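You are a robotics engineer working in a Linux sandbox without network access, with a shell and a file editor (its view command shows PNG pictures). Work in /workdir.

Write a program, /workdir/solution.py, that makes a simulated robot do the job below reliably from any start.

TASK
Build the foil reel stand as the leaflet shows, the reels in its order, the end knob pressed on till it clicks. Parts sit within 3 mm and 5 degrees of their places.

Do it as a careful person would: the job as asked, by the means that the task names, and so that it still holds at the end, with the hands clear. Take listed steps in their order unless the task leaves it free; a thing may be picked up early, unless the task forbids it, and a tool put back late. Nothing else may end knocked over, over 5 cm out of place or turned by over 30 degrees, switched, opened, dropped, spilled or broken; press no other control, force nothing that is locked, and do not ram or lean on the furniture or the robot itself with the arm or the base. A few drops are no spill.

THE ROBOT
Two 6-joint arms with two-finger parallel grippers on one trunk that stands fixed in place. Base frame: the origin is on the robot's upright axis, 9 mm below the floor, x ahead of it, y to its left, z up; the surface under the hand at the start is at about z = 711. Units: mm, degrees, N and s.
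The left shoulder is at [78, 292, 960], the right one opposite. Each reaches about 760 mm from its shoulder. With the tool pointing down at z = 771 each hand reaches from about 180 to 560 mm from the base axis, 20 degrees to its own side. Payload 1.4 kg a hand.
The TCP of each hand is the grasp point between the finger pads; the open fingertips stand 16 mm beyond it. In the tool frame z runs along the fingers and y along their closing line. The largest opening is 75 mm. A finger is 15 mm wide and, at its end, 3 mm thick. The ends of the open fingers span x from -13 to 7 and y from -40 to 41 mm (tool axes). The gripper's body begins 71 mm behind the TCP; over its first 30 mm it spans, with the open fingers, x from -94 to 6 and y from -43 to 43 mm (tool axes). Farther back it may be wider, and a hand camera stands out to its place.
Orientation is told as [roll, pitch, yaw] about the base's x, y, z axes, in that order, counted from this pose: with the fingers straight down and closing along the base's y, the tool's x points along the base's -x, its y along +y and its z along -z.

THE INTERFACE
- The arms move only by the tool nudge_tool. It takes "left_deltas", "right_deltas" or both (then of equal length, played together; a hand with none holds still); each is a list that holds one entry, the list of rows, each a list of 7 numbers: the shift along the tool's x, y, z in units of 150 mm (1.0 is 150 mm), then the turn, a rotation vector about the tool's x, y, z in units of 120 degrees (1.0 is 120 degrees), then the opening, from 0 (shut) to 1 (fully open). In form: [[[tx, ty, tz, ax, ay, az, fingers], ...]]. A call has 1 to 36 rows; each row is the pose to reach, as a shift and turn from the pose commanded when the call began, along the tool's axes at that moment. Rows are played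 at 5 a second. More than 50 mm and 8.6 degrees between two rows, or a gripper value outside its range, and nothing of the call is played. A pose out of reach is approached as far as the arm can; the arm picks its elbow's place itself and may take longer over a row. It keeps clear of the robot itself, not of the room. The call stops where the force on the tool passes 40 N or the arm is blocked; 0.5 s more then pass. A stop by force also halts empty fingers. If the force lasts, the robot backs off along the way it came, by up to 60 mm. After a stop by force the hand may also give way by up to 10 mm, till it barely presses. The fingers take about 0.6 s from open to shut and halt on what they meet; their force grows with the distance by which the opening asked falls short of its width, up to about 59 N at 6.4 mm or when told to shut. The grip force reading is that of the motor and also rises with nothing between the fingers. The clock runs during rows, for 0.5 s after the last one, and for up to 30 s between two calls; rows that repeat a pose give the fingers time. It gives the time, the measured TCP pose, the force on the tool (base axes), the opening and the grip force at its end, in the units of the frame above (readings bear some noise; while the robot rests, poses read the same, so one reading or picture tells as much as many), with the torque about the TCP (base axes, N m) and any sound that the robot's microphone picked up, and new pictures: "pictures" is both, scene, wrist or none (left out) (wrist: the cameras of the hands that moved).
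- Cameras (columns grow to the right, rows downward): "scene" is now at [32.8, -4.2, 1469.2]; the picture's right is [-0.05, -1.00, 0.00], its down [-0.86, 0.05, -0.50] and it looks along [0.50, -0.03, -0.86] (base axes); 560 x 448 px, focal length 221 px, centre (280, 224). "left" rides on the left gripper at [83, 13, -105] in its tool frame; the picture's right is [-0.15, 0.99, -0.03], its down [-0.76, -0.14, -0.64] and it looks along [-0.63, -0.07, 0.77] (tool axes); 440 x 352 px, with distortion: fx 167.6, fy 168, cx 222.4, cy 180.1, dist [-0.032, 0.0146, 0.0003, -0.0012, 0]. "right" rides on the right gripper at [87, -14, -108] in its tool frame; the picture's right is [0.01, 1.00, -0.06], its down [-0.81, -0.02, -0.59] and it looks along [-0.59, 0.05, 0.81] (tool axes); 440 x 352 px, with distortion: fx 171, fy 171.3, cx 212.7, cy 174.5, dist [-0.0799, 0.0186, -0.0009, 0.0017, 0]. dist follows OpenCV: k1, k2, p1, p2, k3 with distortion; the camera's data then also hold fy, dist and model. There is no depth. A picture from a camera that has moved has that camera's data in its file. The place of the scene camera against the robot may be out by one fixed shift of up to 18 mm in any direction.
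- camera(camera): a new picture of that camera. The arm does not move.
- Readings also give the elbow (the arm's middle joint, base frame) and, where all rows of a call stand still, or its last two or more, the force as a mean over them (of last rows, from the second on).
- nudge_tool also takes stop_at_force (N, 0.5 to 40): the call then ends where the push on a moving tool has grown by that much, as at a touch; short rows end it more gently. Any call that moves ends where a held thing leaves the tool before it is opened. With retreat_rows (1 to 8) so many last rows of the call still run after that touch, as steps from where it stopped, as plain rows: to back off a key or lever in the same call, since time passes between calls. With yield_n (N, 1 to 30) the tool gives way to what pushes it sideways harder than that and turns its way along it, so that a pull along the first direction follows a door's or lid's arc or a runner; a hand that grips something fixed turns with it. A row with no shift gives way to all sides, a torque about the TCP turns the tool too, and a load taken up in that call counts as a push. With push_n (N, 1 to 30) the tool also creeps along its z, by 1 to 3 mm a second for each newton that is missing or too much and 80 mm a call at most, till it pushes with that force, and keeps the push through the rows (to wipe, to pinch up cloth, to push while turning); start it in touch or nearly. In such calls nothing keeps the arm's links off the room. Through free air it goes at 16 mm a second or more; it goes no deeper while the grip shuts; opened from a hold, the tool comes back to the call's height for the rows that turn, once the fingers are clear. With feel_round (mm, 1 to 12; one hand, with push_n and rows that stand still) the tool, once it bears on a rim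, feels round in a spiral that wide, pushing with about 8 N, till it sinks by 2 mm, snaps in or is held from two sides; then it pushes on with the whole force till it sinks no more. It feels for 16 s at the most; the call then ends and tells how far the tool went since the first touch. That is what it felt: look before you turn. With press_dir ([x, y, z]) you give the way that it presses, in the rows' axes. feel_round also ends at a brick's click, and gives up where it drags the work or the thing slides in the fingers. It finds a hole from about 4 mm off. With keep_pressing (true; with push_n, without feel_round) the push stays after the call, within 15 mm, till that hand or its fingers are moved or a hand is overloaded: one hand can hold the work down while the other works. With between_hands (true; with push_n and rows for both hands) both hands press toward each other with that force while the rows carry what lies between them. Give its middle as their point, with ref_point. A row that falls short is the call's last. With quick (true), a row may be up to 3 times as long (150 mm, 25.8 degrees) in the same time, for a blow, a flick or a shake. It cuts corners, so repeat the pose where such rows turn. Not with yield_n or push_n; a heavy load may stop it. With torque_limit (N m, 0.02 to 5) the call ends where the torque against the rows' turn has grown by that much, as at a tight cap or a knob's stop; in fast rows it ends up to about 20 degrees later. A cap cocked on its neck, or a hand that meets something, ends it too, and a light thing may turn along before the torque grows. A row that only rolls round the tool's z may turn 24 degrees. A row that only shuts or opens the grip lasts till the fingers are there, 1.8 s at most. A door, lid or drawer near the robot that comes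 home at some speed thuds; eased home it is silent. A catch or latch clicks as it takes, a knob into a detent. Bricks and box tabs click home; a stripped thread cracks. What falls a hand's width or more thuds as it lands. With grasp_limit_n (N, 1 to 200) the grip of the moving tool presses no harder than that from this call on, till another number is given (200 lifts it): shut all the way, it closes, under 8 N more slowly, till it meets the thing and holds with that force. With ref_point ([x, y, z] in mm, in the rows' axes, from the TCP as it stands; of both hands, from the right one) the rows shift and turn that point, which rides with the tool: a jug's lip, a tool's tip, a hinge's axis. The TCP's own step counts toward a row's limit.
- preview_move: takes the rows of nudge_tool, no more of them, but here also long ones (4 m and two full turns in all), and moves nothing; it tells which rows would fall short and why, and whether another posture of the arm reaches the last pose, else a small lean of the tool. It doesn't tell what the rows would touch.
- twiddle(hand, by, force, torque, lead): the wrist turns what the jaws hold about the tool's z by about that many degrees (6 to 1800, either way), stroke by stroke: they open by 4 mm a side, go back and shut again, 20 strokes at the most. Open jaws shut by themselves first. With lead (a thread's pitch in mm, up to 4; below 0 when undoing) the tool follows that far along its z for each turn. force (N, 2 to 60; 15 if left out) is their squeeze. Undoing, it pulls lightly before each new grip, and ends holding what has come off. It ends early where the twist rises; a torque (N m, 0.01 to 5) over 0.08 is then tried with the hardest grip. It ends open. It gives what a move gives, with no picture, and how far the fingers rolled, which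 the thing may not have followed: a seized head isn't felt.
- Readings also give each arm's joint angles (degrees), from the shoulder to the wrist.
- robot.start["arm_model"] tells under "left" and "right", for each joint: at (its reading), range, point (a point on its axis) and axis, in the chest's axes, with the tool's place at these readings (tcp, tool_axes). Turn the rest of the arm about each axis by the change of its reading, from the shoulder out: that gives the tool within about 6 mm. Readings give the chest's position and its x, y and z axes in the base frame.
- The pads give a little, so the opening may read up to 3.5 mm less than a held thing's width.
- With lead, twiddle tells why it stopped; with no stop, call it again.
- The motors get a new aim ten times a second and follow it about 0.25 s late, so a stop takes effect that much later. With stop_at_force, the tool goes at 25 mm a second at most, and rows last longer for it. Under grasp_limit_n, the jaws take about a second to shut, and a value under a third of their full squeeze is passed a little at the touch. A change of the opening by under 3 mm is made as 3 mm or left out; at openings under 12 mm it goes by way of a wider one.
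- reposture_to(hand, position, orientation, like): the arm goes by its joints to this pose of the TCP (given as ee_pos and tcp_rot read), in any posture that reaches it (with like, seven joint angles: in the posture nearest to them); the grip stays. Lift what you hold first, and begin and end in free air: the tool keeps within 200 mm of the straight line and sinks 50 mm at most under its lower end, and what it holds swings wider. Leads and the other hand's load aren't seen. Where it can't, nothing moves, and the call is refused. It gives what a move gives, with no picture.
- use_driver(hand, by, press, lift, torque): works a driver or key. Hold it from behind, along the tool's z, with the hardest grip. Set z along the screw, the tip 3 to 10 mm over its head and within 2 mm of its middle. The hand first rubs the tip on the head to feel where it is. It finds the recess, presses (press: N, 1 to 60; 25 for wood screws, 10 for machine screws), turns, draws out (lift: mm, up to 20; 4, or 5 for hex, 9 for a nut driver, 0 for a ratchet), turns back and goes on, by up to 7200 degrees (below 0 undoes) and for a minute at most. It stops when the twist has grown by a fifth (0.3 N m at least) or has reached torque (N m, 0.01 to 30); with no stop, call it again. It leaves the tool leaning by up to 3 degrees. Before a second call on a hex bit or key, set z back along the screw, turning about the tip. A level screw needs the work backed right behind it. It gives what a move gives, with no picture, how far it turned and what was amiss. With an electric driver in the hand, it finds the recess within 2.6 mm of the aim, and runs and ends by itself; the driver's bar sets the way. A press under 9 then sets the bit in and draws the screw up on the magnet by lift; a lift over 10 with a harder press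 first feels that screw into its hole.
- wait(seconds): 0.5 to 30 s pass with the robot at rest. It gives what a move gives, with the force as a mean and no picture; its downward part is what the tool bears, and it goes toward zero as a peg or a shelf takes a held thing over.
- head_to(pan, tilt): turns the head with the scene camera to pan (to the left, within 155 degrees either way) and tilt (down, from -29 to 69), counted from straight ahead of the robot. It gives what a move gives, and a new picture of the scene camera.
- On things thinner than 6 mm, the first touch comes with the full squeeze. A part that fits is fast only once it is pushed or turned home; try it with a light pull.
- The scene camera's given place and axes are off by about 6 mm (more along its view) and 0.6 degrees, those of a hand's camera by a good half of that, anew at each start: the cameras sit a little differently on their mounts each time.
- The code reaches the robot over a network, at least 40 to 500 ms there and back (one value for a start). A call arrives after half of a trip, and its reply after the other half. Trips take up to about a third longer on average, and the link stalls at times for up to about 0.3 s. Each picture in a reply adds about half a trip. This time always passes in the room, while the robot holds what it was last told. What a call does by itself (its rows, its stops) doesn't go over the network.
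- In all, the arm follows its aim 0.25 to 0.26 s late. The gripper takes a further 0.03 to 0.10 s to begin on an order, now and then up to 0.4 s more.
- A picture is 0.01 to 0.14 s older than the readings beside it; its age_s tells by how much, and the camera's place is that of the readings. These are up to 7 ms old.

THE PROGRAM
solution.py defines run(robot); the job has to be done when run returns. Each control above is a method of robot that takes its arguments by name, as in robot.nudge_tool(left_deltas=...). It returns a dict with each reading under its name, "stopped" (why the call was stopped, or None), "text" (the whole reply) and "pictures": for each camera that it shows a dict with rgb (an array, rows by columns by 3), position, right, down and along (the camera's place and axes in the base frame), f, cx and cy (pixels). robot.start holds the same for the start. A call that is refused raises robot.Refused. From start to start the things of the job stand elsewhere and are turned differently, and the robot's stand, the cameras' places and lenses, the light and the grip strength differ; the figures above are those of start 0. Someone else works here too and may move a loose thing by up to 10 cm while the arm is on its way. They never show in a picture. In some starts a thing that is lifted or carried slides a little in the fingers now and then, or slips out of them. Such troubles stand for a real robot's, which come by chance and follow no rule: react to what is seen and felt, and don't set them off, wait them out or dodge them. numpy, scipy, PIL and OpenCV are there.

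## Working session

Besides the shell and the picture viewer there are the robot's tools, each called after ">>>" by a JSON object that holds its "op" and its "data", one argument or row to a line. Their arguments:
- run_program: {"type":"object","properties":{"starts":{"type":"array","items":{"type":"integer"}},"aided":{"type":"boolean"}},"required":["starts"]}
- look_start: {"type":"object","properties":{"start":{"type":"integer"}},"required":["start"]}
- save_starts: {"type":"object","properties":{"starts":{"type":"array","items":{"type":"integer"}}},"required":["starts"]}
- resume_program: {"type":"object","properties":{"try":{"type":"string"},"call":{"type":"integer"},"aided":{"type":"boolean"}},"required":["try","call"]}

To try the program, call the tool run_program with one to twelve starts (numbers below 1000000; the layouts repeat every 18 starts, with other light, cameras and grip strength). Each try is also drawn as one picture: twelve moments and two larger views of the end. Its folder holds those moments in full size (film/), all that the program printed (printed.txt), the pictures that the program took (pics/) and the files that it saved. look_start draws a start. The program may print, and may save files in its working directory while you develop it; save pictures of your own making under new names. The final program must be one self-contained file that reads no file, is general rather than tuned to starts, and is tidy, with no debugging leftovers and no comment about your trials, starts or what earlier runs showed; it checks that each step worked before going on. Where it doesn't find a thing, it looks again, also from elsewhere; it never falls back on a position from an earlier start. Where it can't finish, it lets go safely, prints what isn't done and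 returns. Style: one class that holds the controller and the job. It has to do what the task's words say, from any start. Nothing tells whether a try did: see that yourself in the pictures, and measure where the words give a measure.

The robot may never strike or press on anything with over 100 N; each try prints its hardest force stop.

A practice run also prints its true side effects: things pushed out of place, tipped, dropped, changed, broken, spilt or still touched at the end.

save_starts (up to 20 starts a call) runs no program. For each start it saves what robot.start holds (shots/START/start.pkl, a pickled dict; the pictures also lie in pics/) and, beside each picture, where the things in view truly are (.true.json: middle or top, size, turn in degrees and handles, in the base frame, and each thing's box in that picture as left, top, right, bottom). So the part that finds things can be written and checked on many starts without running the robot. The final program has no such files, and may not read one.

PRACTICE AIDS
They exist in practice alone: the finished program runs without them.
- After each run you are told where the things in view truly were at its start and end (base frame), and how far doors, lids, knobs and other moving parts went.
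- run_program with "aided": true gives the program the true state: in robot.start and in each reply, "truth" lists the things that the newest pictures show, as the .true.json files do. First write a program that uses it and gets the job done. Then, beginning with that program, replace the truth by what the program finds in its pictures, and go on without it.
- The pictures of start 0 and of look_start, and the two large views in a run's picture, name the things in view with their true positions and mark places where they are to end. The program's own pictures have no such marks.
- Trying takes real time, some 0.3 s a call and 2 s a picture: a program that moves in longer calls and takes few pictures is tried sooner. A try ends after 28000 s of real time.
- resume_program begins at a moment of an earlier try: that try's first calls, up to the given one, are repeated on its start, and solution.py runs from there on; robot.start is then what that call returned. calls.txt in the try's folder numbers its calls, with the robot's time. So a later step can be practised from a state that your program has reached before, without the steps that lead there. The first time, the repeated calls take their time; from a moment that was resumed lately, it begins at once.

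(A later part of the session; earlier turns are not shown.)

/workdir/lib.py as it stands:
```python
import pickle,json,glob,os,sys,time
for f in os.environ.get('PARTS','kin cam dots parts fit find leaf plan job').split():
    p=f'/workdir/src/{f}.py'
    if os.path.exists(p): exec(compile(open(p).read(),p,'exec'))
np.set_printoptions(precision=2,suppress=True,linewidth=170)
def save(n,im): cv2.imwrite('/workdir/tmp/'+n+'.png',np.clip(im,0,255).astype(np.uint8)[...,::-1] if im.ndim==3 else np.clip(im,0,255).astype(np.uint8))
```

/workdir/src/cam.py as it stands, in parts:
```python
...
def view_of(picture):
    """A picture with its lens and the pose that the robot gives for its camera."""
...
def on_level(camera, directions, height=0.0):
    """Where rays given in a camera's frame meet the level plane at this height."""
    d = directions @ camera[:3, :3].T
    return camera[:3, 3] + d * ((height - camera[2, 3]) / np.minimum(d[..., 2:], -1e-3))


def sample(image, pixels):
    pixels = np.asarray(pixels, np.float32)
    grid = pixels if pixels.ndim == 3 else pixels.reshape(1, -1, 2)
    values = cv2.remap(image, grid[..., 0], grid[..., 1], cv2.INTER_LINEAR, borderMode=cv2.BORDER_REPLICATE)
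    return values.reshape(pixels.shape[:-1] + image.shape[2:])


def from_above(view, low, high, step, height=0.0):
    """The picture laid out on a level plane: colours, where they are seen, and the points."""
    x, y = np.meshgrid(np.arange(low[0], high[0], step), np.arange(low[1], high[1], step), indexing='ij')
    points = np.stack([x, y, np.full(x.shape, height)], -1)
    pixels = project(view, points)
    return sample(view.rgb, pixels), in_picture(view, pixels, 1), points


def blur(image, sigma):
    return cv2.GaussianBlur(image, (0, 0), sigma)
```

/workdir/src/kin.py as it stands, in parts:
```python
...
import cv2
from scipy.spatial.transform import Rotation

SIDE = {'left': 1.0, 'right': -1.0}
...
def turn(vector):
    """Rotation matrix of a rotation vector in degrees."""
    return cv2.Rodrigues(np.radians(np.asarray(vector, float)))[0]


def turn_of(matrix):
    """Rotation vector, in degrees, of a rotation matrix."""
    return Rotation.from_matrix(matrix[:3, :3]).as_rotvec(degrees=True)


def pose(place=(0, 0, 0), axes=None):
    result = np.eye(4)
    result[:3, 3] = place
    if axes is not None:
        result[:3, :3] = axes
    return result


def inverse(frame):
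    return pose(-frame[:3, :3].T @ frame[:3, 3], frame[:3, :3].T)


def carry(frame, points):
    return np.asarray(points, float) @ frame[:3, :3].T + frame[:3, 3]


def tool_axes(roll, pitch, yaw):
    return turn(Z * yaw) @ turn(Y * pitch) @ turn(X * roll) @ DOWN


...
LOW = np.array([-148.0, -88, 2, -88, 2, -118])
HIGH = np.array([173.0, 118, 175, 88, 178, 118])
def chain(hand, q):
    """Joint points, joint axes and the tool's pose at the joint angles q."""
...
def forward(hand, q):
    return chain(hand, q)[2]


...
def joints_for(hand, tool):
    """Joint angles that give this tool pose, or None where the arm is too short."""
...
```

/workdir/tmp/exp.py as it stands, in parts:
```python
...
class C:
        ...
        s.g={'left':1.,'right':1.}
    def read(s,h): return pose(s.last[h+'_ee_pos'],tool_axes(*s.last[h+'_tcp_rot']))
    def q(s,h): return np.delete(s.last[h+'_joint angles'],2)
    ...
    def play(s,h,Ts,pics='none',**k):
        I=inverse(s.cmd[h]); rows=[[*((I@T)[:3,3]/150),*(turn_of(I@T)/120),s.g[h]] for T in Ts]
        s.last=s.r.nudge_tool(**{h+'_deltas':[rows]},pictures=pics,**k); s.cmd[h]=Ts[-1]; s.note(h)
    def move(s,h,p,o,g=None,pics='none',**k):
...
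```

View /workdir/tmp/a.png

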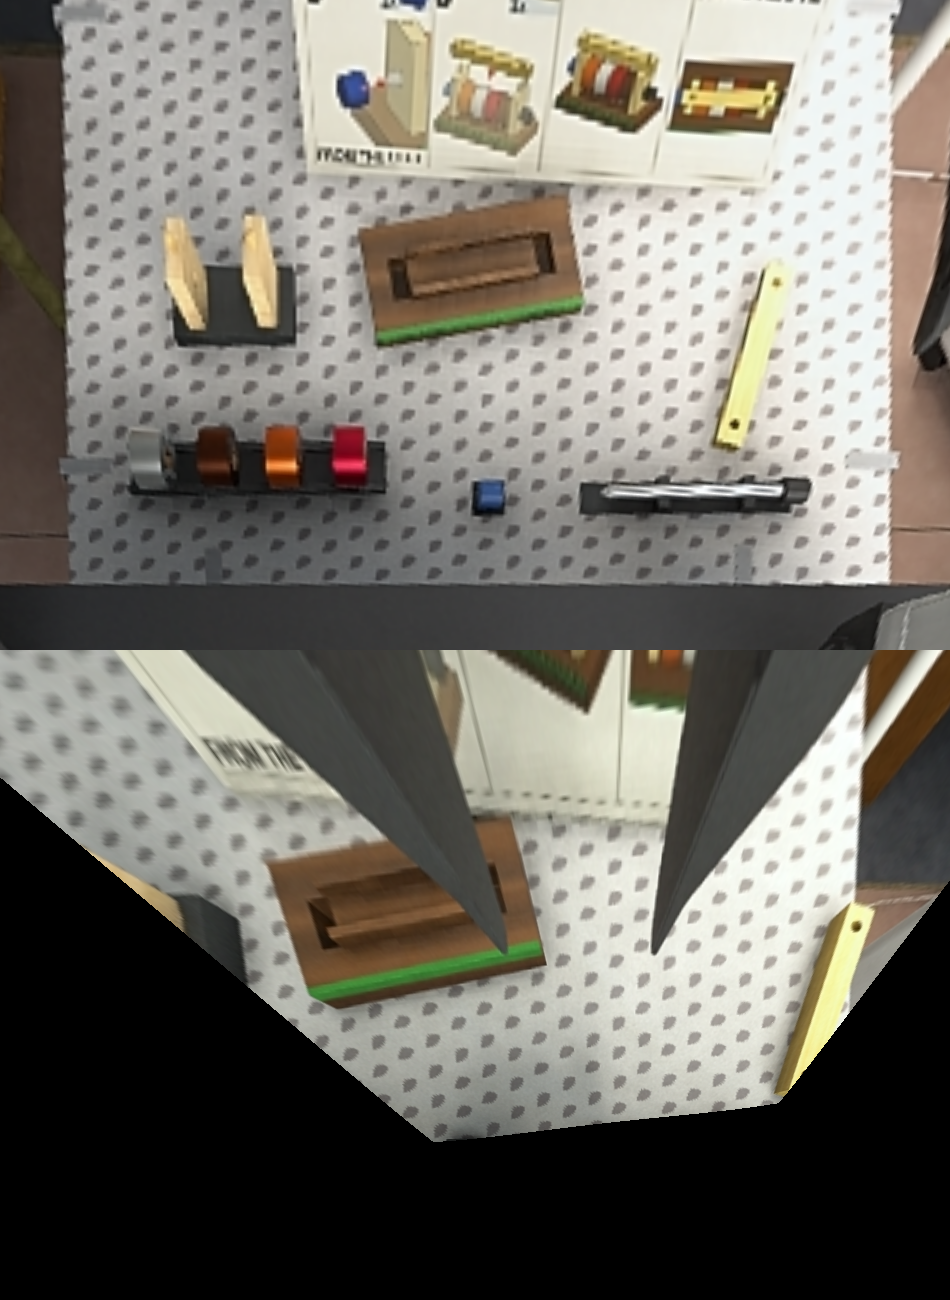

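```bash
cd /workdir; sed -i 's/^from scipy.spatial.transform import Rotation/from scipy.spatial import cKDTree\nfrom scipy.spatial.transform import Rotation/' src/kin.py
cat > src/dots.py <<'EOF'

# The spots of the table cloth serve as landmarks. The table's top is the plane z = 0.
def find_spots(view, reach):
    """Rays to the cloth's spots in a picture, out to this distance from the camera's foot."""
    step = 1.5
    foot = view.pose[:2, 3]
    low, high = np.maximum(foot - reach, (50, -750)), np.minimum(foot + reach, (900, 650))
    rgb, seen, _ = from_above(view, low, high, step)
    grey = np.log(blur(rgb.mean(2), 1.0) + 8)
    dark = blur(grey, 7 / step) - blur(grey, 3.6 / step)
    whole = cv2.erode(seen.astype(np.uint8), np.ones((19, 19)), borderValue=0) > 0
    i, j = np.nonzero((dark == cv2.dilate(dark, np.ones((9, 9)))) & (dark > 0.025) & whole)
    if len(i) == 0:
        return np.zeros((0, 3))
    slope = np.stack([dark[i + 1, j] - dark[i - 1, j], dark[i, j + 1] - dark[i, j - 1]], 1) / 2
    mixed = (dark[i + 1, j + 1] + dark[i - 1, j - 1] - dark[i + 1, j - 1] - dark[i - 1, j + 1]) / 4
    bend = np.stack([dark[i + 1, j] + dark[i - 1, j] - 2 * dark[i, j] - 1e-7, mixed,
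                     mixed, dark[i, j + 1] + dark[i, j - 1] - 2 * dark[i, j] - 1e-7], 1).reshape(-1, 2, 2)
    peaks = np.c_[i, j] - np.clip(np.linalg.solve(bend, slope[..., None])[..., 0], -1, 1)
    angles = np.arange(16) * np.pi / 8
    around = peaks[:, None, ::-1] + 12.5 / step * np.c_[np.cos(angles), np.sin(angles)]
    ring = sample(grey, around) - sample(grey, peaks[:, ::-1])[:, None]
    contrast = np.median(ring, 1)
    colour = sample(blur(rgb, 1.5), around)
    tint = (np.ptp(colour, axis=2) / (colour.mean(2) + 10)).max(1)
    good = (contrast > 0.12) & (contrast < 0.9) & (ring.min(1) > 0.45 * contrast) & (ring.max(1) < 1.6 * contrast) & (tint < 0.3)
    local = carry(inverse(view.pose), np.c_[low + peaks[good] * step, np.zeros(good.sum())])
    distance = np.linalg.norm(local, axis=1)
    coarse = local[:, 2] * distance / view.pose[2, 3] / view.focal[0]
    return (local / local[:, 2:])[coarse < 6.0]


def skew(v):
    result = np.zeros(v.shape + (3,))
    result[..., 2, 1], result[..., 0, 2], result[..., 1, 0] = v[..., 0], v[..., 1], v[..., 2]
    return result - np.swapaxes(result, -1, -2)


def moved(frame, change):
    """A frame after a shift (mm) and a turn about its own origin (degrees), both in world axes."""
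    return pose(frame[:3, 3] + change[:3], turn(change[3:]) @ frame[:3, :3])


def change_to(frame, goal):
    return np.r_[goal[:3, 3] - frame[:3, 3], turn_of(goal[:3, :3] @ frame[:3, :3].T)]


def spot_errors(view, camera, spots, marks):
    """Weighted misfit on the table of spots against marks, its slope by the camera's pose, and the weights."""
    hits = on_level(camera, spots)
    arm = hits - camera[:3, 3]
    onto = (np.eye(3) - arm[:, :, None] * Z / arm[:, 2, None, None])[:, :2]
    pixel = (arm @ camera[:3, 2] / view.focal[0])[:, None, None] * (onto @ camera[:3, :2])
    spread = 0.12 ** 2 * pixel @ pixel.transpose(0, 2, 1) + 0.25 ** 2 * np.eye(2)
    weight = np.linalg.inv(np.linalg.cholesky(spread))
    slope = weight @ np.concatenate([onto, -np.radians(onto @ skew(arm))], 2)
    return (weight @ (hits[:, :2] - marks)[..., None])[..., 0], slope, weight


def fit_camera(view, camera, spots, marks, guess, tolerance, rounds=2):
    """The camera pose that lays these spots on their marks, tied loosely to a guess."""
    tie = 1 / np.array([15, 15, 15, 5, 5, 5.0]) ** 2
    for _ in range(rounds):
        error, slope, _ = spot_errors(view, camera, spots, marks)
        trust = 1 / (1 + (error ** 2).sum(1) / tolerance ** 2) / max(1, tolerance / 2) ** 2
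        firmness = np.einsum('n,nij,nik->jk', trust, slope, slope) + np.diag(tie)
        pull = np.einsum('n,nij,ni->j', trust, slope, error) - tie * change_to(camera, guess)
        camera = moved(camera, -np.linalg.solve(firmness, pull))
    return camera, firmness


def match_spots(view, marks, search):
    """The best match of a view's spots with the marks that lies within search mm, or None."""
    if len(view.spots) < 8:
        return None
    tree, guess = cKDTree(marks), view.pose
    hits = on_level(guess, view.spots)[:, :2]
    company = (np.linalg.norm(hits[:, None] - hits, axis=2) < 60) @ (tree.query(hits)[0] < 16).astype(float)
    merit = company - np.linalg.norm(hits - guess[:2, 3], axis=1) / 25
    best = None
    for _ in range(4):
        seed = np.argmax(merit)
        apart = np.linalg.norm(hits - hits[seed], axis=1)
        merit[apart < 45] -= 100
        for mark in tree.query_ball_point(hits[seed], search):
            camera = moved(guess, np.r_[marks[mark] - hits[seed], np.zeros(4)])
            for radius, gate, tolerance in ((35, 9, 10), (60, 8, 8), (95, 7, 5), (150, 6, 3), (240, 5, 2), (900, 4, 2), (900, 3, 2)):
                gap, nearest = tree.query(on_level(camera, view.spots)[:, :2])
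                use = (gap < gate) & (apart < radius)
                camera, firmness = fit_camera(view, camera, view.spots[use], marks[nearest[use]], guess, tolerance)
            misfit = np.linalg.norm(spot_errors(view, camera, view.spots, marks[nearest])[0], axis=1)
            good = misfit < 2.8
            score = np.exp(-misfit ** 2 / 6).sum() - 0.2 * ((gap < 12) & ~good).sum()
            if best is None or score > best.score:
                best = SimpleNamespace(score=score, pose=camera, firmness=firmness, share=good.sum() / max(1, (gap < 12).sum()),
                                       spots=np.nonzero(misfit < 4.5)[0], marks=nearest[misfit < 4.5])
        if best is not None and best.share > 0.75 and best.score > 14:
            break
    return best

EOF
cat > tmp/k.py <<'EOF'
from lib import *
L=pickle.load(open('runs/003_start17/log.pkl','rb')); L2=pickle.load(open('runs/004_start17/log.pkl','rb'))
H=693
v=view_of(L[1]['pictures']['scene']); v.pose[2,3]-=H
v.spots=find_spots(v,900); marks=on_level(v.pose,v.spots)[:,:2]; print(len(marks))
for d in L+L2:
  for h in SIDE:
    if h not in d.get('pictures',{}): continue
    t=time.time()
    w=view_of(d['pictures'][h]); w.pose[2,3]-=H; g=w.pose.copy()
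    w.spots=find_spots(w,380); m=match_spots(w,marks,60)
    if m is None: print('none'); continue
    w.pose=m.pose; w.spots=find_spots(w,380); m2=match_spots(w,marks,8) or m
    T=pose(d[h+'_ee_pos'],tool_axes(*d[h+'_tcp_rot'])); T[2,3]-=H
    Tt=m2.pose@inverse(g)@T
    print(h,len(w.spots),len(m2.spots),'%.2f %.2f'%(m.share,m2.share),change_to(T,Tt),(inverse(T)@Tt)[:3,3],turn_of(inverse(T)@Tt),'%.1f'%(time.time()-t))
EOF
./py tmp/k.py
```

```text
357
right 89 84 0.94 0.92 [  2.54 -20.66  -1.26  -2.62   3.28  -1.56] [ -2.1  -20.73   0.64] [2.95 3.22 0.99] 0.1
right 91 86 0.95 0.94 [  1.7  -19.69  -1.09  -2.6    3.32  -1.46] [ -1.39 -19.74   0.33] [2.92 3.27 0.87] 0.1
right 119 113 0.89 0.91 [ 11.79 -25.19   2.09  -3.17   3.15  -1.61] [-11.93 -25.21  -0.26] [3.38 3.16 1.11] 0.1
right 117 113 0.89 0.91 [  8.12 -18.1    6.56  -2.14   3.49  -1.48] [ -9.31 -18.12  -4.67] [2.4  3.49 1.01] 0.1
right 85 81 0.96 0.93 [  8.17 -17.89   6.49  -1.97   3.23  -1.5 ] [ -9.48 -17.9   -4.34] [2.27 3.23 1.  ] 0.1
right 92 90 0.88 0.87 [  8.99 -22.67   3.82  -2.01   3.8   -1.72] [ -9.53 -22.7   -1.82] [2.27 3.82 1.29] 0.1
right 104 93 0.89 0.89 [  8.58 -14.63   9.1   -0.72   4.05  -1.66] [-10.35 -14.65  -6.98] [1.07 4.06 1.42] 0.1
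right 84 71 0.90 0.92 [  8.71 -17.14   9.5   -0.75   3.99  -1.9 ] [-10.59 -17.22  -7.14] [1.15 4.02 1.63] 0.1
right 86 76 0.87 0.88 [  7.99 -14.59   5.36  -0.7    4.26  -1.74] [ -8.83 -14.57  -3.9 ] [0.99 4.27 1.57] 0.1
right 125 122 0.91 0.89 [ 12.69 -24.99   9.33  -3.01   2.72  -1.37] [ -7.49 -26.73 -10.1 ] [2.4  3.2  1.53] 0.1
right 153 131 0.74 0.73 [ 16.28 -21.08  16.5   -3.63   2.51  -0.41] [ -3.6  -23.64 -20.25] [2.61 3.13 1.75] 0.2
right 89 79 0.78 0.80 [ 22.37 -35.65   8.22  -3.71   2.59  -1.33] [ 38.87 -16.06  -8.41] [-3.16  3.19  1.44] 0.1
right 45 41 0.80 0.80 [ 16.6  -23.02  11.31  -0.92   2.96  -1.42] [ 20.49 -21.79  -6.2 ] [-2.92  1.64  0.6 ] 0.1
right 48 39 0.97 0.95 [ 12.15 -15.37  16.17  -0.52   3.36  -0.61] [ -2.43 -17.68 -18.08] [-0.37  3.4   0.48] 0.1
right 51 41 0.95 0.98 [ 12.46 -15.76  16.07  -0.55   3.37  -0.71] [ -2.79 -17.93 -18.24] [-0.36  3.41  0.61] 0.1
right 52 41 0.93 0.98 [ 12.48 -15.71  16.04  -0.55   3.37  -0.71] [ -2.87 -17.88 -18.22] [-0.35  3.41  0.61] 0.1
right 51 41 0.95 0.95 [ 12.45 -15.76  16.2   -0.56   3.38  -0.7 ] [ -2.77 -17.93 -18.35] [-0.34  3.43  0.61] 0.1
right 53 41 0.95 0.98 [ 12.48 -15.7   15.99  -0.54   3.37  -0.71] [ -2.88 -17.88 -18.17] [-0.37  3.42  0.6 ] 0.1
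left 92 85 0.91 0.92 [17.97 -7.31  7.19  1.59 -2.46 -0.72] [-17.91  -7.04  -7.61] [-1.62 -2.46  0.65] 0.1
left 57 44 0.91 0.91 [17.39 -3.99  8.49  1.99 -1.32 -0.59] [-6.68 17.41 -6.54] [-1.08  1.96  1.01] 0.1
left 85 76 0.96 0.96 [20.14 -4.32  8.32  2.12 -1.25 -0.63] [-7.63 20.3  -4.85] [-0.77  2.1   1.19] 0.1
left 60 58 0.98 0.98 [16.75 -7.58  9.56  1.37 -1.98  0.18] [-19.32  -7.49   0.15] [-1.29 -1.96  0.56] 0.1
left 110 102 0.93 0.92 [ 21.94 -10.32   6.7    1.51  -3.07  -1.26] [-20.34 -10.38 -10.56] [-1.68 -3.1   0.94] 0.1
left 111 105 0.96 0.98 [16.   -6.81 10.4   1.56 -2.36 -0.72] [-16.29  -6.53 -10.12] [-1.57 -2.36  0.72] 0.1
right 191 174 0.98 0.96 [  9.72 -22.59   8.82  -3.72   2.13  -1.4 ] [ -9.39 -22.5   -9.4 ] [3.68 2.15 1.47] 0.1
right 91 85 0.89 0.91 [ 16.43 -32.74   6.56  -3.39   3.4   -1.78] [ 18.15 -31.17  -9.14] [-0.83  4.7   1.84] 0.1
right 45 39 0.82 0.88 [ 14.45 -26.77   1.49  -3.11   3.14  -1.62] [ -9.59 -28.9   -0.34] [2.77 3.61 1.19] 0.1
right 48 42 0.97 0.91 [ 24.05 -32.22   3.    -3.41   3.11  -1.29] [ 34.95 -18.4   -8.09] [-3.4   2.89  1.75] 0.1
right 34 31 0.89 0.94 [ 21.87 -31.57  -2.58  -3.03   4.38  -1.16] [ 30.24 -16.69 -16.98] [-3.36  2.29  3.62] 0.1
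right 54 48 0.81 0.79 [ 19.44 -33.58  -0.4   -3.95   2.8   -1.28] [ 36.03 -12.7   -6.81] [-3.18  3.37  1.91] 0.1
right 27 23 0.88 0.88 [ 23.55 -37.45  -9.42  -4.61   3.2   -1.79] [ 36.42 -23.77 -12.41] [-1.69  4.59  3.29] 0.1
right 71 60 0.92 0.90 [ 24.37 -35.34  -9.41  -4.75   2.87  -1.7 ] [ 34.62 -23.76 -12.95] [-1.42  4.75  3.02] 0.1
right 66 45 0.73 0.76 [ 12.5  -13.7   11.57  -0.92   3.56  -1.14] [-13.69  -9.64 -14.05] [1.62 3.16 1.49] 0.2
right 71 50 0.73 0.78 [ 15.72 -30.27   6.98  -1.65   3.83  -1.67] [ 24.26 -23.74  -7.73] [-3.17  2.65  1.75] 0.2
right 84 73 0.83 0.79 [  8.14 -20.38   8.56  -1.63   3.84  -1.56] [ -7.77 -20.36  -8.95] [1.56 3.83 1.63] 0.1
right 81 71 0.86 0.90 [ 10.08 -23.61   7.92  -2.65   3.32  -1.53] [ -9.79 -23.61  -8.28] [2.6  3.33 1.6 ] 0.1
right 63 51 0.88 0.87 [  8.85 -14.56   8.31  -0.57   3.85  -1.39] [ -8.75 -14.42  -8.65] [0.56 3.84 1.44] 0.1
right 100 88 0.91 0.89 [ 14.36 -26.64   4.74  -3.65   2.25  -1.44] [-14.18 -26.62  -5.39] [3.65 2.24 1.47] 0.1
right 59 49 0.92 0.83 [ 23.28 -41.98   2.91  -5.05   1.52  -1.74] [ 40.51 -24.44  -8.63] [-1.12  5.08  1.95] 0.1
right 31 28 0.85 0.90 [ 18.62 -39.65  -4.58  -4.64   3.15  -1.53] [ 35.55 -20.61 -15.87] [-1.7   4.71  2.96] 0.1
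right 39 33 1.00 0.97 [ 25.26 -38.61  -9.87  -4.88   2.26  -1.9 ] [ 37.24 -24.68 -15.18] [-0.75  4.87  2.88] 0.1
right 128 103 0.91 0.91 [  9.23 -20.68   4.03  -2.21   3.43  -1.3 ] [ -9.47 -20.78  -2.75] [2.36 3.45 0.95] 0.1
right 131 108 0.94 0.92 [  9.36 -20.68   4.34  -2.24   3.45  -1.35] [ -9.67 -20.77  -3.02] [2.39 3.46 1.  ] 0.1
right 136 111 0.95 0.91 [  9.22 -20.74   4.26  -2.26   3.47  -1.35] [ -9.52 -20.83  -3.01] [2.41 3.49 1.  ] 0.1
```

```bash
cd /workdir; cat src/kin.py tmp/exp.py > solution.py; cat >> solution.py <<'EOF'
def both(c,Ts,pics):
    q0={h:joints_for(h,c.cmd[h]) for h in SIDE}; q1={h:joints_for(h,Ts[h]) for h in SIDE}
    n=int(max(np.abs(q1[h]-q0[h]).max() for h in SIDE)/7)+2
    while True:
        P={h:[forward(h,q0[h]+(q1[h]-q0[h])*i/n) for i in list(range(n+1))+[n,n]] for h in SIDE}
        if all(np.linalg.norm(turn_of(inverse(a)@b))<8.3 and np.linalg.norm(a[:3,3]-b[:3,3])<45 for h in SIDE for a,b in zip(P[h],P[h][1:])): break
        n+=1
    c.last=c.r.nudge_tool(pictures=pics,**{h+'_deltas':[[[*((inverse(c.cmd[h])@T)[:3,3]/150),*(turn_of(inverse(c.cmd[h])@T)/120),c.g[h]] for T in P[h][1:]]] for h in SIDE})
    c.cmd=dict(Ts); c.last['cmd']=dict(Ts); c.log.append(c.last)
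def run(robot):
    c=C(robot)
    park={h:pose((250,450*s,1000),tool_axes(0,-10,20*s)) for h,s in SIDE.items()}
    both(c,park,'scene')
    rng=np.random.default_rng(int(robot.start['pictures']['left']['f']*10))
    for i in range(12):
        Ts={}
        for h,s in SIDE.items():
            while True:
                T=pose((rng.uniform(300,490),s*rng.uniform(120,300),rng.uniform(880,930)),tool_axes(rng.uniform(-25,25),rng.uniform(-30,20),-s*rng.uniform(-30,110)))
                q=joints_for(h,T)
                if q is not None and (q>LOW+8).all() and (q<HIGH-8).all() and q[2]>35: break
            Ts[h]=T; c.g[h]=[1,.5,.2,0][i%4]
        both(c,Ts,'wrist')
    for h in SIDE: c.g[h]=1
    for i in range(24):
        kw={}; A={}
        for h in SIDE:
            q=joints_for(h,c.read(h)); A[h]=np.array([.7,1.8,1.3,1.2,1.4,.9])*rng.uniform(.6,1.7,6)*rng.choice([-1,1],6)
            P=[forward(h,q+A[h])]*(1+i%2)+[forward(h,q)]
            kw[h+'_deltas']=[[[*((inverse(c.cmd[h])@T)[:3,3]/150),*(turn_of(inverse(c.cmd[h])@T)/120),1] for T in P]]; c.cmd[h]=P[-1]
        c.last=robot.nudge_tool(**kw); c.last['cmd']=dict(c.cmd); c.last['A']=A; c.log.append(c.last)
    pickle.dump(c.log,open('log.pkl','wb'))
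EOF
```

```text
(no output)
```

>>> {"op": "run_program", "data": {
  "starts": [0,1,3,5,12,17],
  "aided": true
}}

```text
start 0: the program ran to its end; ended at 73 s after 37 calls; force stops 0; side effects: none; picture: runs/005_start0/film.png
truly, at the start (base frame, mm): reel stand base middle [538.0, -98.0, 726.0], turned -148.0 degrees; stand cheek middle [590.0, 173.0, 770.0], turned -101.0 degrees; stand cheek middle [577.0, 105.0, 770.0], turned -101.0 degrees; copper foil reel middle [421.0, 119.0, 745.0], turned -68.0 degrees; silver foil reel middle [446.0, 241.0, 745.0], turned 78.0 degrees; red foil reel middle [409.0, 58.0, 745.0], turned -70.0 degrees; dark foil reel middle [434.0, 180.0, 745.0], turned -70.0 degrees; steel spindle middle [314.0, -265.0, 731.0], turned 171.0 degrees; top bar middle [514.0, -317.0, 720.0], turned -2.0 degrees; blue end knob middle [354.0, -65.0, 728.0], turned 79.0 degrees
truly, at the end (base frame, mm): reel stand base middle [538.0, -98.0, 726.0], turned -148.0 degrees; stand cheek middle [590.0, 173.0, 770.0], turned -101.0 degrees; stand cheek middle [577.0, 105.0, 770.0], turned -101.0 degrees; copper foil reel middle [421.0, 119.0, 745.0], turned -68.0 degrees; silver foil reel middle [446.0, 241.0, 745.0], turned 78.0 degrees; red foil reel middle [409.0, 58.0, 745.0], turned -70.0 degrees; dark foil reel middle [434.0, 180.0, 745.0], turned -70.0 degrees; steel spindle middle [314.0, -265.0, 731.0], turned 171.0 degrees; top bar middle [514.0, -317.0, 720.0], turned -2.0 degrees; blue end knob middle [354.0, -65.0, 728.0], turned 79.0 degrees; leaflet middle [787.0, -88.0, 833.0], turned -112.0 degrees

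start 1: the program ran to its end; ended at 74 s after 37 calls; force stops 0; side effects: none; picture: runs/005_start1/film.png
truly, at the start (base frame, mm): reel stand base middle [360.0, -303.0, 725.0], turned -98.0 degrees; stand cheek middle [494.0, 63.0, 768.0], turned -101.0 degrees; stand cheek middle [482.0, -1.0, 768.0], turned -101.0 degrees; copper foil reel middle [326.0, 10.0, 744.0], turned 141.0 degrees; silver foil reel middle [350.0, 132.0, 744.0], turned -116.0 degrees; red foil reel middle [315.0, -51.0, 744.0], turned 77.0 degrees; dark foil reel middle [338.0, 71.0, 744.0], turned 141.0 degrees; steel spindle middle [222.0, -374.0, 731.0], turned -12.0 degrees; top bar middle [318.0, -507.0, 720.0], turned 155.0 degrees; blue end knob middle [260.0, -175.0, 727.0], turned -101.0 degrees; leaflet middle [670.0, -303.0, 846.0], turned -119.0 degrees
truly, at the end (base frame, mm): reel stand base middle [360.0, -303.0, 725.0], turned -98.0 degrees; stand cheek middle [494.0, 63.0, 768.0], turned -101.0 degrees; stand cheek middle [482.0, -1.0, 768.0], turned -101.0 degrees; copper foil reel middle [326.0, 10.0, 744.0], turned 141.0 degrees; silver foil reel middle [350.0, 132.0, 744.0], turned -116.0 degrees; red foil reel middle [315.0, -51.0, 744.0], turned 77.0 degrees; dark foil reel middle [338.0, 71.0, 744.0], turned 141.0 degrees; steel spindle middle [222.0, -374.0, 731.0], turned -12.0 degrees; top bar middle [318.0, -507.0, 720.0], turned 155.0 degrees; blue end knob middle [260.0, -175.0, 727.0], turned -101.0 degrees; leaflet middle [670.0, -303.0, 846.0], turned -119.0 degrees

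start 3: the program ran to its end; ended at 93 s after 37 calls; force stops 0; side effects: none; picture: runs/005_start3/film.png
truly, at the start (base frame, mm): reel stand base middle [499.0, 123.0, 716.0], turned 88.0 degrees; stand cheek middle [447.0, 383.0, 760.0], turned -76.0 degrees; stand cheek middle [463.0, 316.0, 760.0], turned -76.0 degrees; red foil reel middle [332.0, 202.0, 735.0], turned -75.0 degrees; silver foil reel middle [287.0, 383.0, 735.0], turned -74.0 degrees; copper foil reel middle [317.0, 262.0, 735.0], turned -74.0 degrees; dark foil reel middle [302.0, 323.0, 735.0], turned -74.0 degrees; steel spindle middle [384.0, -131.0, 722.0], turned 7.0 degrees; top bar middle [504.0, -120.0, 710.0], turned -30.0 degrees; blue end knob middle [334.0, 67.0, 718.0], turned 104.0 degrees
truly, at the end (base frame, mm): reel stand base middle [499.0, 123.0, 716.0], turned 88.0 degrees; stand cheek middle [447.0, 383.0, 760.0], turned -76.0 degrees; stand cheek middle [463.0, 316.0, 760.0], turned -76.0 degrees; red foil reel middle [332.0, 202.0, 735.0], turned -75.0 degrees; silver foil reel middle [287.0, 383.0, 735.0], turned -74.0 degrees; copper foil reel middle [317.0, 262.0, 735.0], turned -74.0 degrees; dark foil reel middle [302.0, 323.0, 735.0], turned -74.0 degrees; steel spindle middle [384.0, -131.0, 722.0], turned 7.0 degrees; top bar middle [504.0, -120.0, 710.0], turned -30.0 degrees; blue end knob middle [334.0, 67.0, 718.0], turned 104.0 degrees; leaflet middle [744.0, 181.0, 835.0], turned -71.0 degrees

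start 5: the program ran to its end; ended at 77 s after 37 calls; force stops 0; side effects: none; picture: runs/005_start5/film.png
truly, at the start (base frame, mm): reel stand base middle [569.0, -137.0, 713.0], turned 133.0 degrees; stand cheek middle [612.0, 159.0, 755.0], turned -95.0 degrees; stand cheek middle [606.0, 92.0, 755.0], turned -95.0 degrees; copper foil reel middle [450.0, 88.0, 731.0], turned 80.0 degrees; silver foil reel middle [461.0, 211.0, 731.0], turned 87.0 degrees; red foil reel middle [445.0, 26.0, 731.0], turned 80.0 degrees; dark foil reel middle [456.0, 150.0, 731.0], turned 80.0 degrees; steel spindle middle [386.0, -305.0, 718.0], turned -6.0 degrees; top bar middle [559.0, -340.0, 707.0], turned 160.0 degrees; blue end knob middle [403.0, -103.0, 714.0], turned -95.0 degrees
truly, at the end (base frame, mm): reel stand base middle [569.0, -137.0, 713.0], turned 133.0 degrees; stand cheek middle [612.0, 159.0, 755.0], turned -95.0 degrees; stand cheek middle [606.0, 92.0, 755.0], turned -95.0 degrees; copper foil reel middle [450.0, 88.0, 731.0], turned 80.0 degrees; silver foil reel middle [461.0, 211.0, 731.0], turned 87.0 degrees; red foil reel middle [445.0, 26.0, 731.0], turned 80.0 degrees; dark foil reel middle [456.0, 150.0, 731.0], turned 80.0 degrees; steel spindle middle [386.0, -305.0, 718.0], turned -6.0 degrees; top bar middle [559.0, -340.0, 707.0], turned 160.0 degrees; blue end knob middle [403.0, -103.0, 714.0], turned -95.0 degrees; leaflet middle [817.0, -167.0, 841.0], turned -91.0 degrees

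start 12: the program ran to its end; ended at 80 s after 37 calls; force stops 0; side effects: none; picture: runs/005_start12/film.png
truly, at the start (base frame, mm): reel stand base middle [468.0, -243.0, 721.0], turned -16.0 degrees; stand cheek middle [552.0, 30.0, 766.0], turned -100.0 degrees; stand cheek middle [540.0, -39.0, 766.0], turned -100.0 degrees; red foil reel middle [374.0, -90.0, 741.0], turned 81.0 degrees; silver foil reel middle [405.0, 93.0, 741.0], turned -11.0 degrees; copper foil reel middle [385.0, -29.0, 741.0], turned 81.0 degrees; dark foil reel middle [395.0, 32.0, 741.0], turned 81.0 degrees; steel spindle middle [289.0, -417.0, 727.0], turned -10.0 degrees; top bar middle [409.0, -510.0, 715.0], turned -162.0 degrees; blue end knob middle [323.0, -215.0, 724.0], turned 80.0 degrees; leaflet middle [709.0, -374.0, 848.0], turned -101.0 degrees
truly, at the end (base frame, mm): reel stand base middle [468.0, -243.0, 721.0], turned -16.0 degrees; stand cheek middle [552.0, 30.0, 766.0], turned -100.0 degrees; stand cheek middle [540.0, -39.0, 766.0], turned -100.0 degrees; red foil reel middle [374.0, -90.0, 741.0], turned 81.0 degrees; silver foil reel middle [405.0, 93.0, 741.0], turned -11.0 degrees; copper foil reel middle [385.0, -29.0, 741.0], turned 81.0 degrees; dark foil reel middle [395.0, 32.0, 741.0], turned 81.0 degrees; steel spindle middle [289.0, -417.0, 727.0], turned -10.0 degrees; top bar middle [409.0, -510.0, 715.0], turned -162.0 degrees; blue end knob middle [323.0, -215.0, 724.0], turned 80.0 degrees; leaflet middle [709.0, -374.0, 848.0], turned -101.0 degrees

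start 17: the program ran to its end; ended at 72 s after 37 calls; force stops 0; side effects: none; picture: runs/005_start17/film.png
truly, at the start (base frame, mm): reel stand base middle [499.0, -58.0, 707.0], turned -80.0 degrees; stand cheek middle [466.0, 203.0, 750.0], turned -90.0 degrees; stand cheek middle [468.0, 136.0, 750.0], turned -92.0 degrees; copper foil reel middle [312.0, 118.0, 726.0], turned -114.0 degrees; silver foil reel middle [311.0, 242.0, 726.0], turned 85.0 degrees; red foil reel middle [312.0, 56.0, 726.0], turned -114.0 degrees; dark foil reel middle [311.0, 180.0, 726.0], turned -118.0 degrees; steel spindle middle [285.0, -280.0, 713.0], turned -1.0 degrees; top bar middle [417.0, -330.0, 701.0], turned -16.0 degrees; blue end knob middle [283.0, -77.0, 709.0], turned -90.0 degrees; leaflet middle [692.0, -127.0, 834.0], turned -92.0 degrees
truly, at the end (base frame, mm): reel stand base middle [499.0, -58.0, 707.0], turned -80.0 degrees; stand cheek middle [466.0, 203.0, 750.0], turned -90.0 degrees; stand cheek middle [468.0, 136.0, 750.0], turned -92.0 degrees; copper foil reel middle [312.0, 118.0, 726.0], turned -114.0 degrees; silver foil reel middle [311.0, 242.0, 726.0], turned 85.0 degrees; red foil reel middle [312.0, 56.0, 726.0], turned -114.0 degrees; dark foil reel middle [311.0, 180.0, 726.0], turned -118.0 degrees; steel spindle middle [285.0, -280.0, 713.0], turned -1.0 degrees; top bar middle [417.0, -330.0, 701.0], turned -16.0 degrees; blue end knob middle [283.0, -77.0, 709.0], turned -90.0 degrees; leaflet middle [692.0, -127.0, 834.0], turned -92.0 degrees
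```

```bash
ls /workdir/runs; df -h /workdir
```

```text
002_start0
003_start17
004_start17
005_start0
005_start1
005_start12
005_start17
005_start3
005_start5
Filesystem      Size  Used Avail Use% Mounted on
/dev/vda        252G  1.6G   80G   2% /
```

```bash
cd /workdir; cat > tmp/ba.py <<'EOF'
from lib import *
def free_ba(views,marks,prior):
    for it in range(6):
        n=len(views)*6; N=n+2*len(marks); H=np.zeros((N,N)); g=np.zeros(N); E=[]
        for k,v in enumerate(views):
            e,J,W=spot_errors(v,v.pose,v.spots[v.m.spots],marks[v.m.marks]); w=1/(1+(e**2).sum(1)/6); E.append(np.median(np.linalg.norm(e,axis=1)))
            for i,j in enumerate(v.m.marks):
                A=np.c_[J[i],-W[i]]; ix=np.r_[6*k:6*k+6,n+2*j,n+2*j+1]
                H[np.ix_(ix,ix)]+=w[i]*A.T@A; g[ix]+=w[i]*A.T@e[i]
            t=1/np.array([12,12,12,4,4,4.])**2; s=slice(6*k,6*k+6); H[s,s]+=np.diag(t); g[s]-=t*change_to(v.pose,prior[k])
        d=-np.linalg.solve(H+1e-6*np.eye(N),g)
        for k,v in enumerate(views): v.pose=moved(v.pose,d[6*k:6*k+6])
        marks=marks+d[n:].reshape(-1,2)
    return marks,np.array(E)
def load(paths,H=None):
    L=sum([pickle.load(open(p+'/log.pkl','rb')) for p in paths],[])
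    truth={}
    for d in L:
        for t in d.get('truth',[]): truth.setdefault(t['name'],t)
    H=truth['reel stand base']['foot_top_z'][0]
    d=[d for d in L if 'scene' in d.get('pictures',{}) and d['time']>0][0]
    v=view_of(d['pictures']['scene']); v.pose[2,3]-=H; v.g=v.pose.copy(); v.h='scene'; v.d=d
    v.spots=find_spots(v,900); marks=on_level(v.pose,v.spots)[:,:2]; v.m=SimpleNamespace(spots=np.arange(len(marks)),marks=np.arange(len(marks)))
    V=[v]
    for d in L:
      for h in SIDE:
        if h not in d.get('pictures',{}): continue
        w=view_of(d['pictures'][h]); w.pose[2,3]-=H; w.g=w.pose.copy(); w.h=h; w.d=d
        w.spots=find_spots(w,380); m=match_spots(w,marks,70)
        if m is None or m.share<.6: print('none',m and (m.share,m.score)); continue
        w.pose=m.pose; w.spots=find_spots(w,380); w.m=match_spots(w,marks,8); w.pose=w.m.pose
        w.T=pose(d[h+'_ee_pos'],tool_axes(*d[h+'_tcp_rot'])); w.q=joints_for(h,w.T); w.T[2,3]-=H
        V.append(w)
    marks,E=free_ba(V,marks,[v.g for v in V]); print(paths,len(marks),E)
    return V,marks,truth,H
if __name__=='__main__':
    D={s:load([f'runs/005_start{s}']+(['runs/004_start17'] if s==17 else [])) for s in (0,1,3,5,12,17)}
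    pickle.dump(D,open('tmp/ba.pkl','wb'))
EOF
./py tmp/ba.py
cat > tmp/k.py <<'EOF'
from lib import *
from scipy.optimize import least_squares
D=pickle.load(open('tmp/ba.pkl','rb'))
def grav(h,q):
    P,A,T=chain(h,q)
    ms=[(1,(P[1]+P[2])/2,1.5),(2,(P[2]+P[3])/2,1.0),(3,P[4],.45),(5,P[5]+T[:3,2]*60,.9)]
    return np.array([sum(m*9.81*np.cross(A[j],c-P[j])@-Z/1000 for k,c,m in ms if k>=j) for j in range(6)])
for s,(V,marks,truth,H) in D.items():
  V=V[1:]
  for v in V: v.G=grav(v.h,v.q); v.eye=inverse(v.T)@v.g; c=v.d.get('cmd'); v.sg=np.clip((joints_for(v.h,c[v.h])-v.q)/.6,-1,1) if c else np.zeros(6)
  for name,sig in [('off',[3,1e-3,1e-3,1e-3,1e-3]),('off+sag',[3,1,1e-3,1e-3,1e-3]),('+back',[3,1,1,1e-3,1e-3]),('+gain',[3,1,1,1,1e-3]),('+base',[3,1,1,1,1])]:
    S=np.r_[[30,30,30,3,3],np.tile(np.r_[np.repeat(sig[:4],6),np.array([5,5,5,1,1,1])*sig[4],3,3,3,.4,.4,.4],2)]
    def res(x,pr=True):
        p=x*S; r=[]
        for v in V:
            a=p[5:41] if v.h=='left' else p[41:]
            T=forward(v.h,v.q+a[:6]+a[6:12]*v.G+a[12:18]*v.sg+a[18:24]*(v.q-[0,30,90,50,90,0])/100)
            B=pose([60,300*SIDE[v.h],900]); T=moved(B,a[24:30])@inverse(B)@T; T[2,3]-=H
            C=T@moved(v.eye,a[30:36])
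            M=v.pose.copy(); M[:3,3]=(M[:3,3]-[400,0,0])*(1+p[4]/100); M=pose(p[:3]+[400,0,0],turn(Z*p[3]))@M
            r.append(change_to(C,M))
        r=np.array(r)
        return np.r_[(r/[.5,.5,.5,.15,.15,.15]).ravel(),x] if pr else r
    o=least_squares(res,np.zeros(len(S)),max_nfev=5); p=o.x*S
    print(s,name,res(o.x,False).std(0),p[:5])
    if name=='+gain':
        for a in (p[5:41],p[41:]): print('    off',a[:6],'sag',a[6:12],'back',a[12:18],'gain',a[18:24],'eye',a[30:])
EOF
./py tmp/k.py
```

```text
['runs/005_start0'] 264 [0.45 0.48 0.4  0.41 0.35 0.42 0.38 0.43 0.37 0.42 0.34 0.39 0.34 0.38 0.34 0.43 0.35 0.5  0.38 0.39 0.41 0.41 0.37 0.48 0.38 0.42 0.35]
['runs/005_start1'] 362 [0.38 0.47 0.36 0.49 0.4  0.38 0.39 0.33 0.39 0.49 0.37 0.4  0.39 0.44 0.42 0.38 0.37 0.46 0.5  0.37 0.41 0.4  0.36 0.47 0.39 0.33 0.41]
['runs/005_start3'] 317 [0.5  0.41 0.44 0.46 0.29 0.44 0.45 0.39 0.4  0.44 0.45 0.46 0.42 0.4  0.42 0.58 0.41 0.42 0.44 0.46 0.42 0.46 0.44 0.43 0.38 0.48 0.41]
['runs/005_start5'] 203 [0.43 0.46 0.35 0.34 0.32 0.34 0.31 0.41 0.34 0.38 0.36 0.3  0.42 0.37 0.4  0.39 0.34 0.34 0.32 0.32 0.43 0.39 0.34 0.38 0.35 0.36 0.33]
['runs/005_start12'] 279 [0.39 0.41 0.57 0.4  0.49 0.49 0.62 0.44 0.51 0.4  0.54 0.43 0.52 0.37 0.47 0.41 0.49 0.45 0.63 0.39 0.57 0.46 0.42 0.41 0.52 0.36 0.55]
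['runs/005_start17', 'runs/004_start17'] 357 [0.39 0.35 0.36 0.33 0.44 0.38 0.4  0.37 0.39 0.47 0.37 0.32 0.36 0.35 0.34 0.4  0.31 0.42 0.39 0.37 0.44 0.41 0.37 0.36 0.44 0.4  0.31 0.35 0.36 0.4  0.41 0.35 0.32
 0.44 0.67 0.45 0.52 0.47 0.43 0.49 0.36 0.43 0.55 0.67 0.41 0.35 0.33 0.34]
0 off [0.54 0.75 0.44 0.19 0.26 0.15] [-3.04  1.27 -2.5   0.62  2.91]
0 off+sag [0.54 0.73 0.37 0.18 0.15 0.15] [-3.13  1.26 -2.16  0.64  2.79]
0 +back [0.48 0.43 0.29 0.13 0.1  0.08] [-2.35  1.56 -0.61  0.67  2.78]
0 +gain [0.34 0.37 0.25 0.11 0.08 0.09] [-1.58  0.83 -1.88  0.57  3.06]
    off [ 0.56 -0.74 -0.72  1.75  2.76  1.92] sag [ 0.    0.11  0.11  1.04 -0.45  0.  ] back [-0.25 -0.07 -0.02 -0.15 -0.22 -0.11] gain [ 0.45 -0.26  1.04  1.56  0.51  0.1 ] eye [-0.62  1.98  8.92 -0.07 -0.04 -0.12]
    off [ 0.24 -0.32 -0.14  1.4   0.51 -1.88] sag [ 0.    0.06  0.02  0.49 -0.26  0.  ] back [-0.28 -0.06  0.02 -0.1  -0.21 -0.11] gain [ 0.55 -0.18  0.51  0.66  0.19  0.09] eye [ 0.69  2.11 -3.23  0.   -0.32 -0.12]
0 +base [0.2  0.27 0.15 0.04 0.05 0.05] [-3.76  0.35  2.15  0.57  2.17]
1 off [0.63 0.71 0.62 0.21 0.23 0.17] [7.57 8.14 0.15 1.19 1.73]
1 off+sag [0.53 0.64 0.54 0.16 0.11 0.17] [6.47 8.64 0.64 1.24 1.71]
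1 +back [0.28 0.29 0.39 0.11 0.08 0.09] [7.2  8.91 0.92 1.29 1.63]
1 +gain [0.26 0.3  0.33 0.09 0.07 0.09] [6.82 9.47 0.69 1.37 1.53]
    off [-2.47 -0.24  0.72  0.1  -2.29  0.7 ] sag [-0.    0.02 -0.08  0.56  0.19  0.  ] back [-0.25 -0.03  0.02 -0.12 -0.1  -0.14] gain [ 0.11  0.18 -1.08 -0.16 -0.23  0.19] eye [-3.49  0.27  3.49  0.03  0.03 -0.04]
    off [ 1.2  -0.72 -0.08 -3.37  0.01 -0.28] sag [-0.    0.05  0.    0.43  0.05  0.  ] back [-0.21 -0.03 -0.04 -0.16 -0.22 -0.07] gain [-0.21 -0.2  -0.11  0.23 -0.06  0.07] eye [-0.39  0.92  4.03 -0.13  0.15 -0.04]
1 +base [0.2  0.21 0.13 0.03 0.05 0.06] [6.13 8.63 0.94 1.3  1.81]
3 off [0.48 0.62 0.63 0.22 0.22 0.22] [ 8.43  0.38  0.98 -0.93  3.26]
3 off+sag [0.36 0.56 0.5  0.22 0.11 0.22] [ 8.09  0.19  2.25 -0.95  3.18]
3 +back [0.25 0.27 0.43 0.2  0.08 0.06] [ 8.77  0.02  2.07 -0.95  3.14]
3 +gain [0.22 0.28 0.4  0.19 0.09 0.06] [ 8.41 -0.26  2.03 -0.99  3.11]
    off [ 0.14 -0.8  -1.82 -1.54 -0.42 -4.65] sag [0.   0.06 0.39 0.51 0.24 0.  ] back [-0.24 -0.1  -0.04 -0.1   0.02 -0.12] gain [-0.06 -0.42 -0.33 -0.17 -0.27  0.11] eye [ 1.21 -0.68 -2.25  0.21 -0.24  0.11]
    off [-0.95 -0.29 -0.22 -0.76 -2.21 -0.49] sag [-0.    0.02  0.01  0.5  -0.34  0.  ] back [-0.28 -0.07 -0.04 -0.07 -0.2  -0.11] gain [ 0.22  0.03 -0.3  -0.18  0.35  0.03] eye [-1.54 -1.29  1.73 -0.17 -0.21  0.05]
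3 +base [0.16 0.26 0.15 0.04 0.06 0.05] [ 6.54 -0.03  2.98 -0.88  3.16]
5 off [0.48 0.7  0.53 0.24 0.2  0.2 ] [-0.22 -9.53 -1.28 -1.77  2.59]
5 off+sag [0.33 0.64 0.41 0.22 0.14 0.2 ] [-0.36 -9.56  0.48 -1.74  2.51]
5 +back [0.2  0.23 0.3  0.19 0.1  0.06] [-0.17 -9.15  4.84 -1.73  2.41]
5 +gain [0.19 0.23 0.29 0.19 0.09 0.06] [-0.13 -9.71  4.73 -1.82  2.46]
    off [ 1.14 -0.98 -0.66 -0.76  0.5  -2.07] sag [0.   0.06 0.01 0.49 0.17 0.  ] back [-0.25 -0.07 -0.03 -0.15 -0.04 -0.12] gain [-0.13  0.1   0.3  -0.07 -0.18 -0.02] eye [-0.46 -0.94 -2.37  0.22 -0.11  0.07]
    off [-1.54 -0.94  1.03  1.72 -0.77  1.77] sag [-0.    0.05 -0.23  0.68 -0.45 -0.  ] back [-0.25 -0.08  0.03 -0.1  -0.23 -0.1 ] gain [ 0.31  0.07 -0.21 -0.02  0.47  0.05] eye [ 5.71 -4.76 -3.89 -0.46  0.35  0.21]
5 +base [0.19 0.26 0.31 0.07 0.07 0.06] [-1.69 -8.8   4.45 -1.62  2.44]
12 off [0.53 0.61 0.54 0.19 0.22 0.22] [-1.86  0.16 -1.86 -0.9   2.82]
12 off+sag [0.43 0.57 0.41 0.16 0.12 0.22] [-2.38  0.11 -0.16 -0.93  2.72]
12 +back [0.21 0.28 0.26 0.15 0.09 0.08] [-1.85  0.63  1.76 -0.83  2.6 ]
12 +gain [0.16 0.27 0.25 0.15 0.08 0.08] [-2.14  0.38  2.49 -0.87  2.48]
    off [ 0.85 -0.41 -0.03  0.11  1.54 -1.37] sag [ 0.    0.01  0.04  0.37  0.19 -0.  ] back [-0.23 -0.08 -0.03 -0.05 -0.08 -0.13] gain [-0.23 -0.07 -0.42 -0.22 -0.36 -0.01] eye [ 4.23 -0.16 -2.    0.22  0.23  0.04]
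    off [-0.11 -1.    0.52  0.14  0.1   3.19] sag [ 0.    0.06  0.01  0.73  0.1  -0.  ] back [-0.22 -0.12 -0.04 -0.03 -0.12 -0.08] gain [ 0.01 -0.17 -0.33 -0.09 -0.15 -0.01] eye [-1.55 -1.47  2.12 -0.13 -0.11  0.12]
12 +base [0.14 0.27 0.16 0.04 0.06 0.06] [-3.27  0.88  1.97 -0.81  2.68]
17 off [0.98 1.1  0.88 0.3  0.21 0.18] [ -1.71 -12.8    1.43  -2.52   4.53]
17 off+sag [0.95 1.07 0.76 0.23 0.14 0.19] [ -2.1  -13.64   2.01  -2.53   4.61]
17 +back [0.88 0.66 0.53 0.19 0.13 0.09] [ -1.82 -13.09   1.76  -2.46   4.6 ]
17 +gain [0.87 0.64 0.51 0.19 0.13 0.1 ] [ -2.25 -12.95   1.45  -2.42   4.48]
    off [ 2.37 -0.73 -0.46 -0.21  2.04 -0.43] sag [-0.    0.07 -0.03  0.74 -0.07  0.  ] back [-0.24 -0.07 -0.   -0.12 -0.16 -0.07] gain [ 0.18 -0.15 -0.12  0.06  0.1  -0.01] eye [-0.84 -0.2  -2.8   0.05 -0.29  0.02]
    off [-1.72  0.09  0.6   3.51  1.42  1.55] sag [ 0.   -0.03 -0.02  0.69 -0.43 -0.  ] back [-0.29 -0.13 -0.03 -0.05 -0.18 -0.09] gain [-0.16  0.93 -0.22 -0.03 -0.88  0.08] eye [ 6.24  0.13 -2.84  0.08  0.27  0.  ]
17 +base [0.77 0.37 0.39 0.06 0.1  0.07] [ -2.75 -10.84  -0.19  -2.13   4.65]
```

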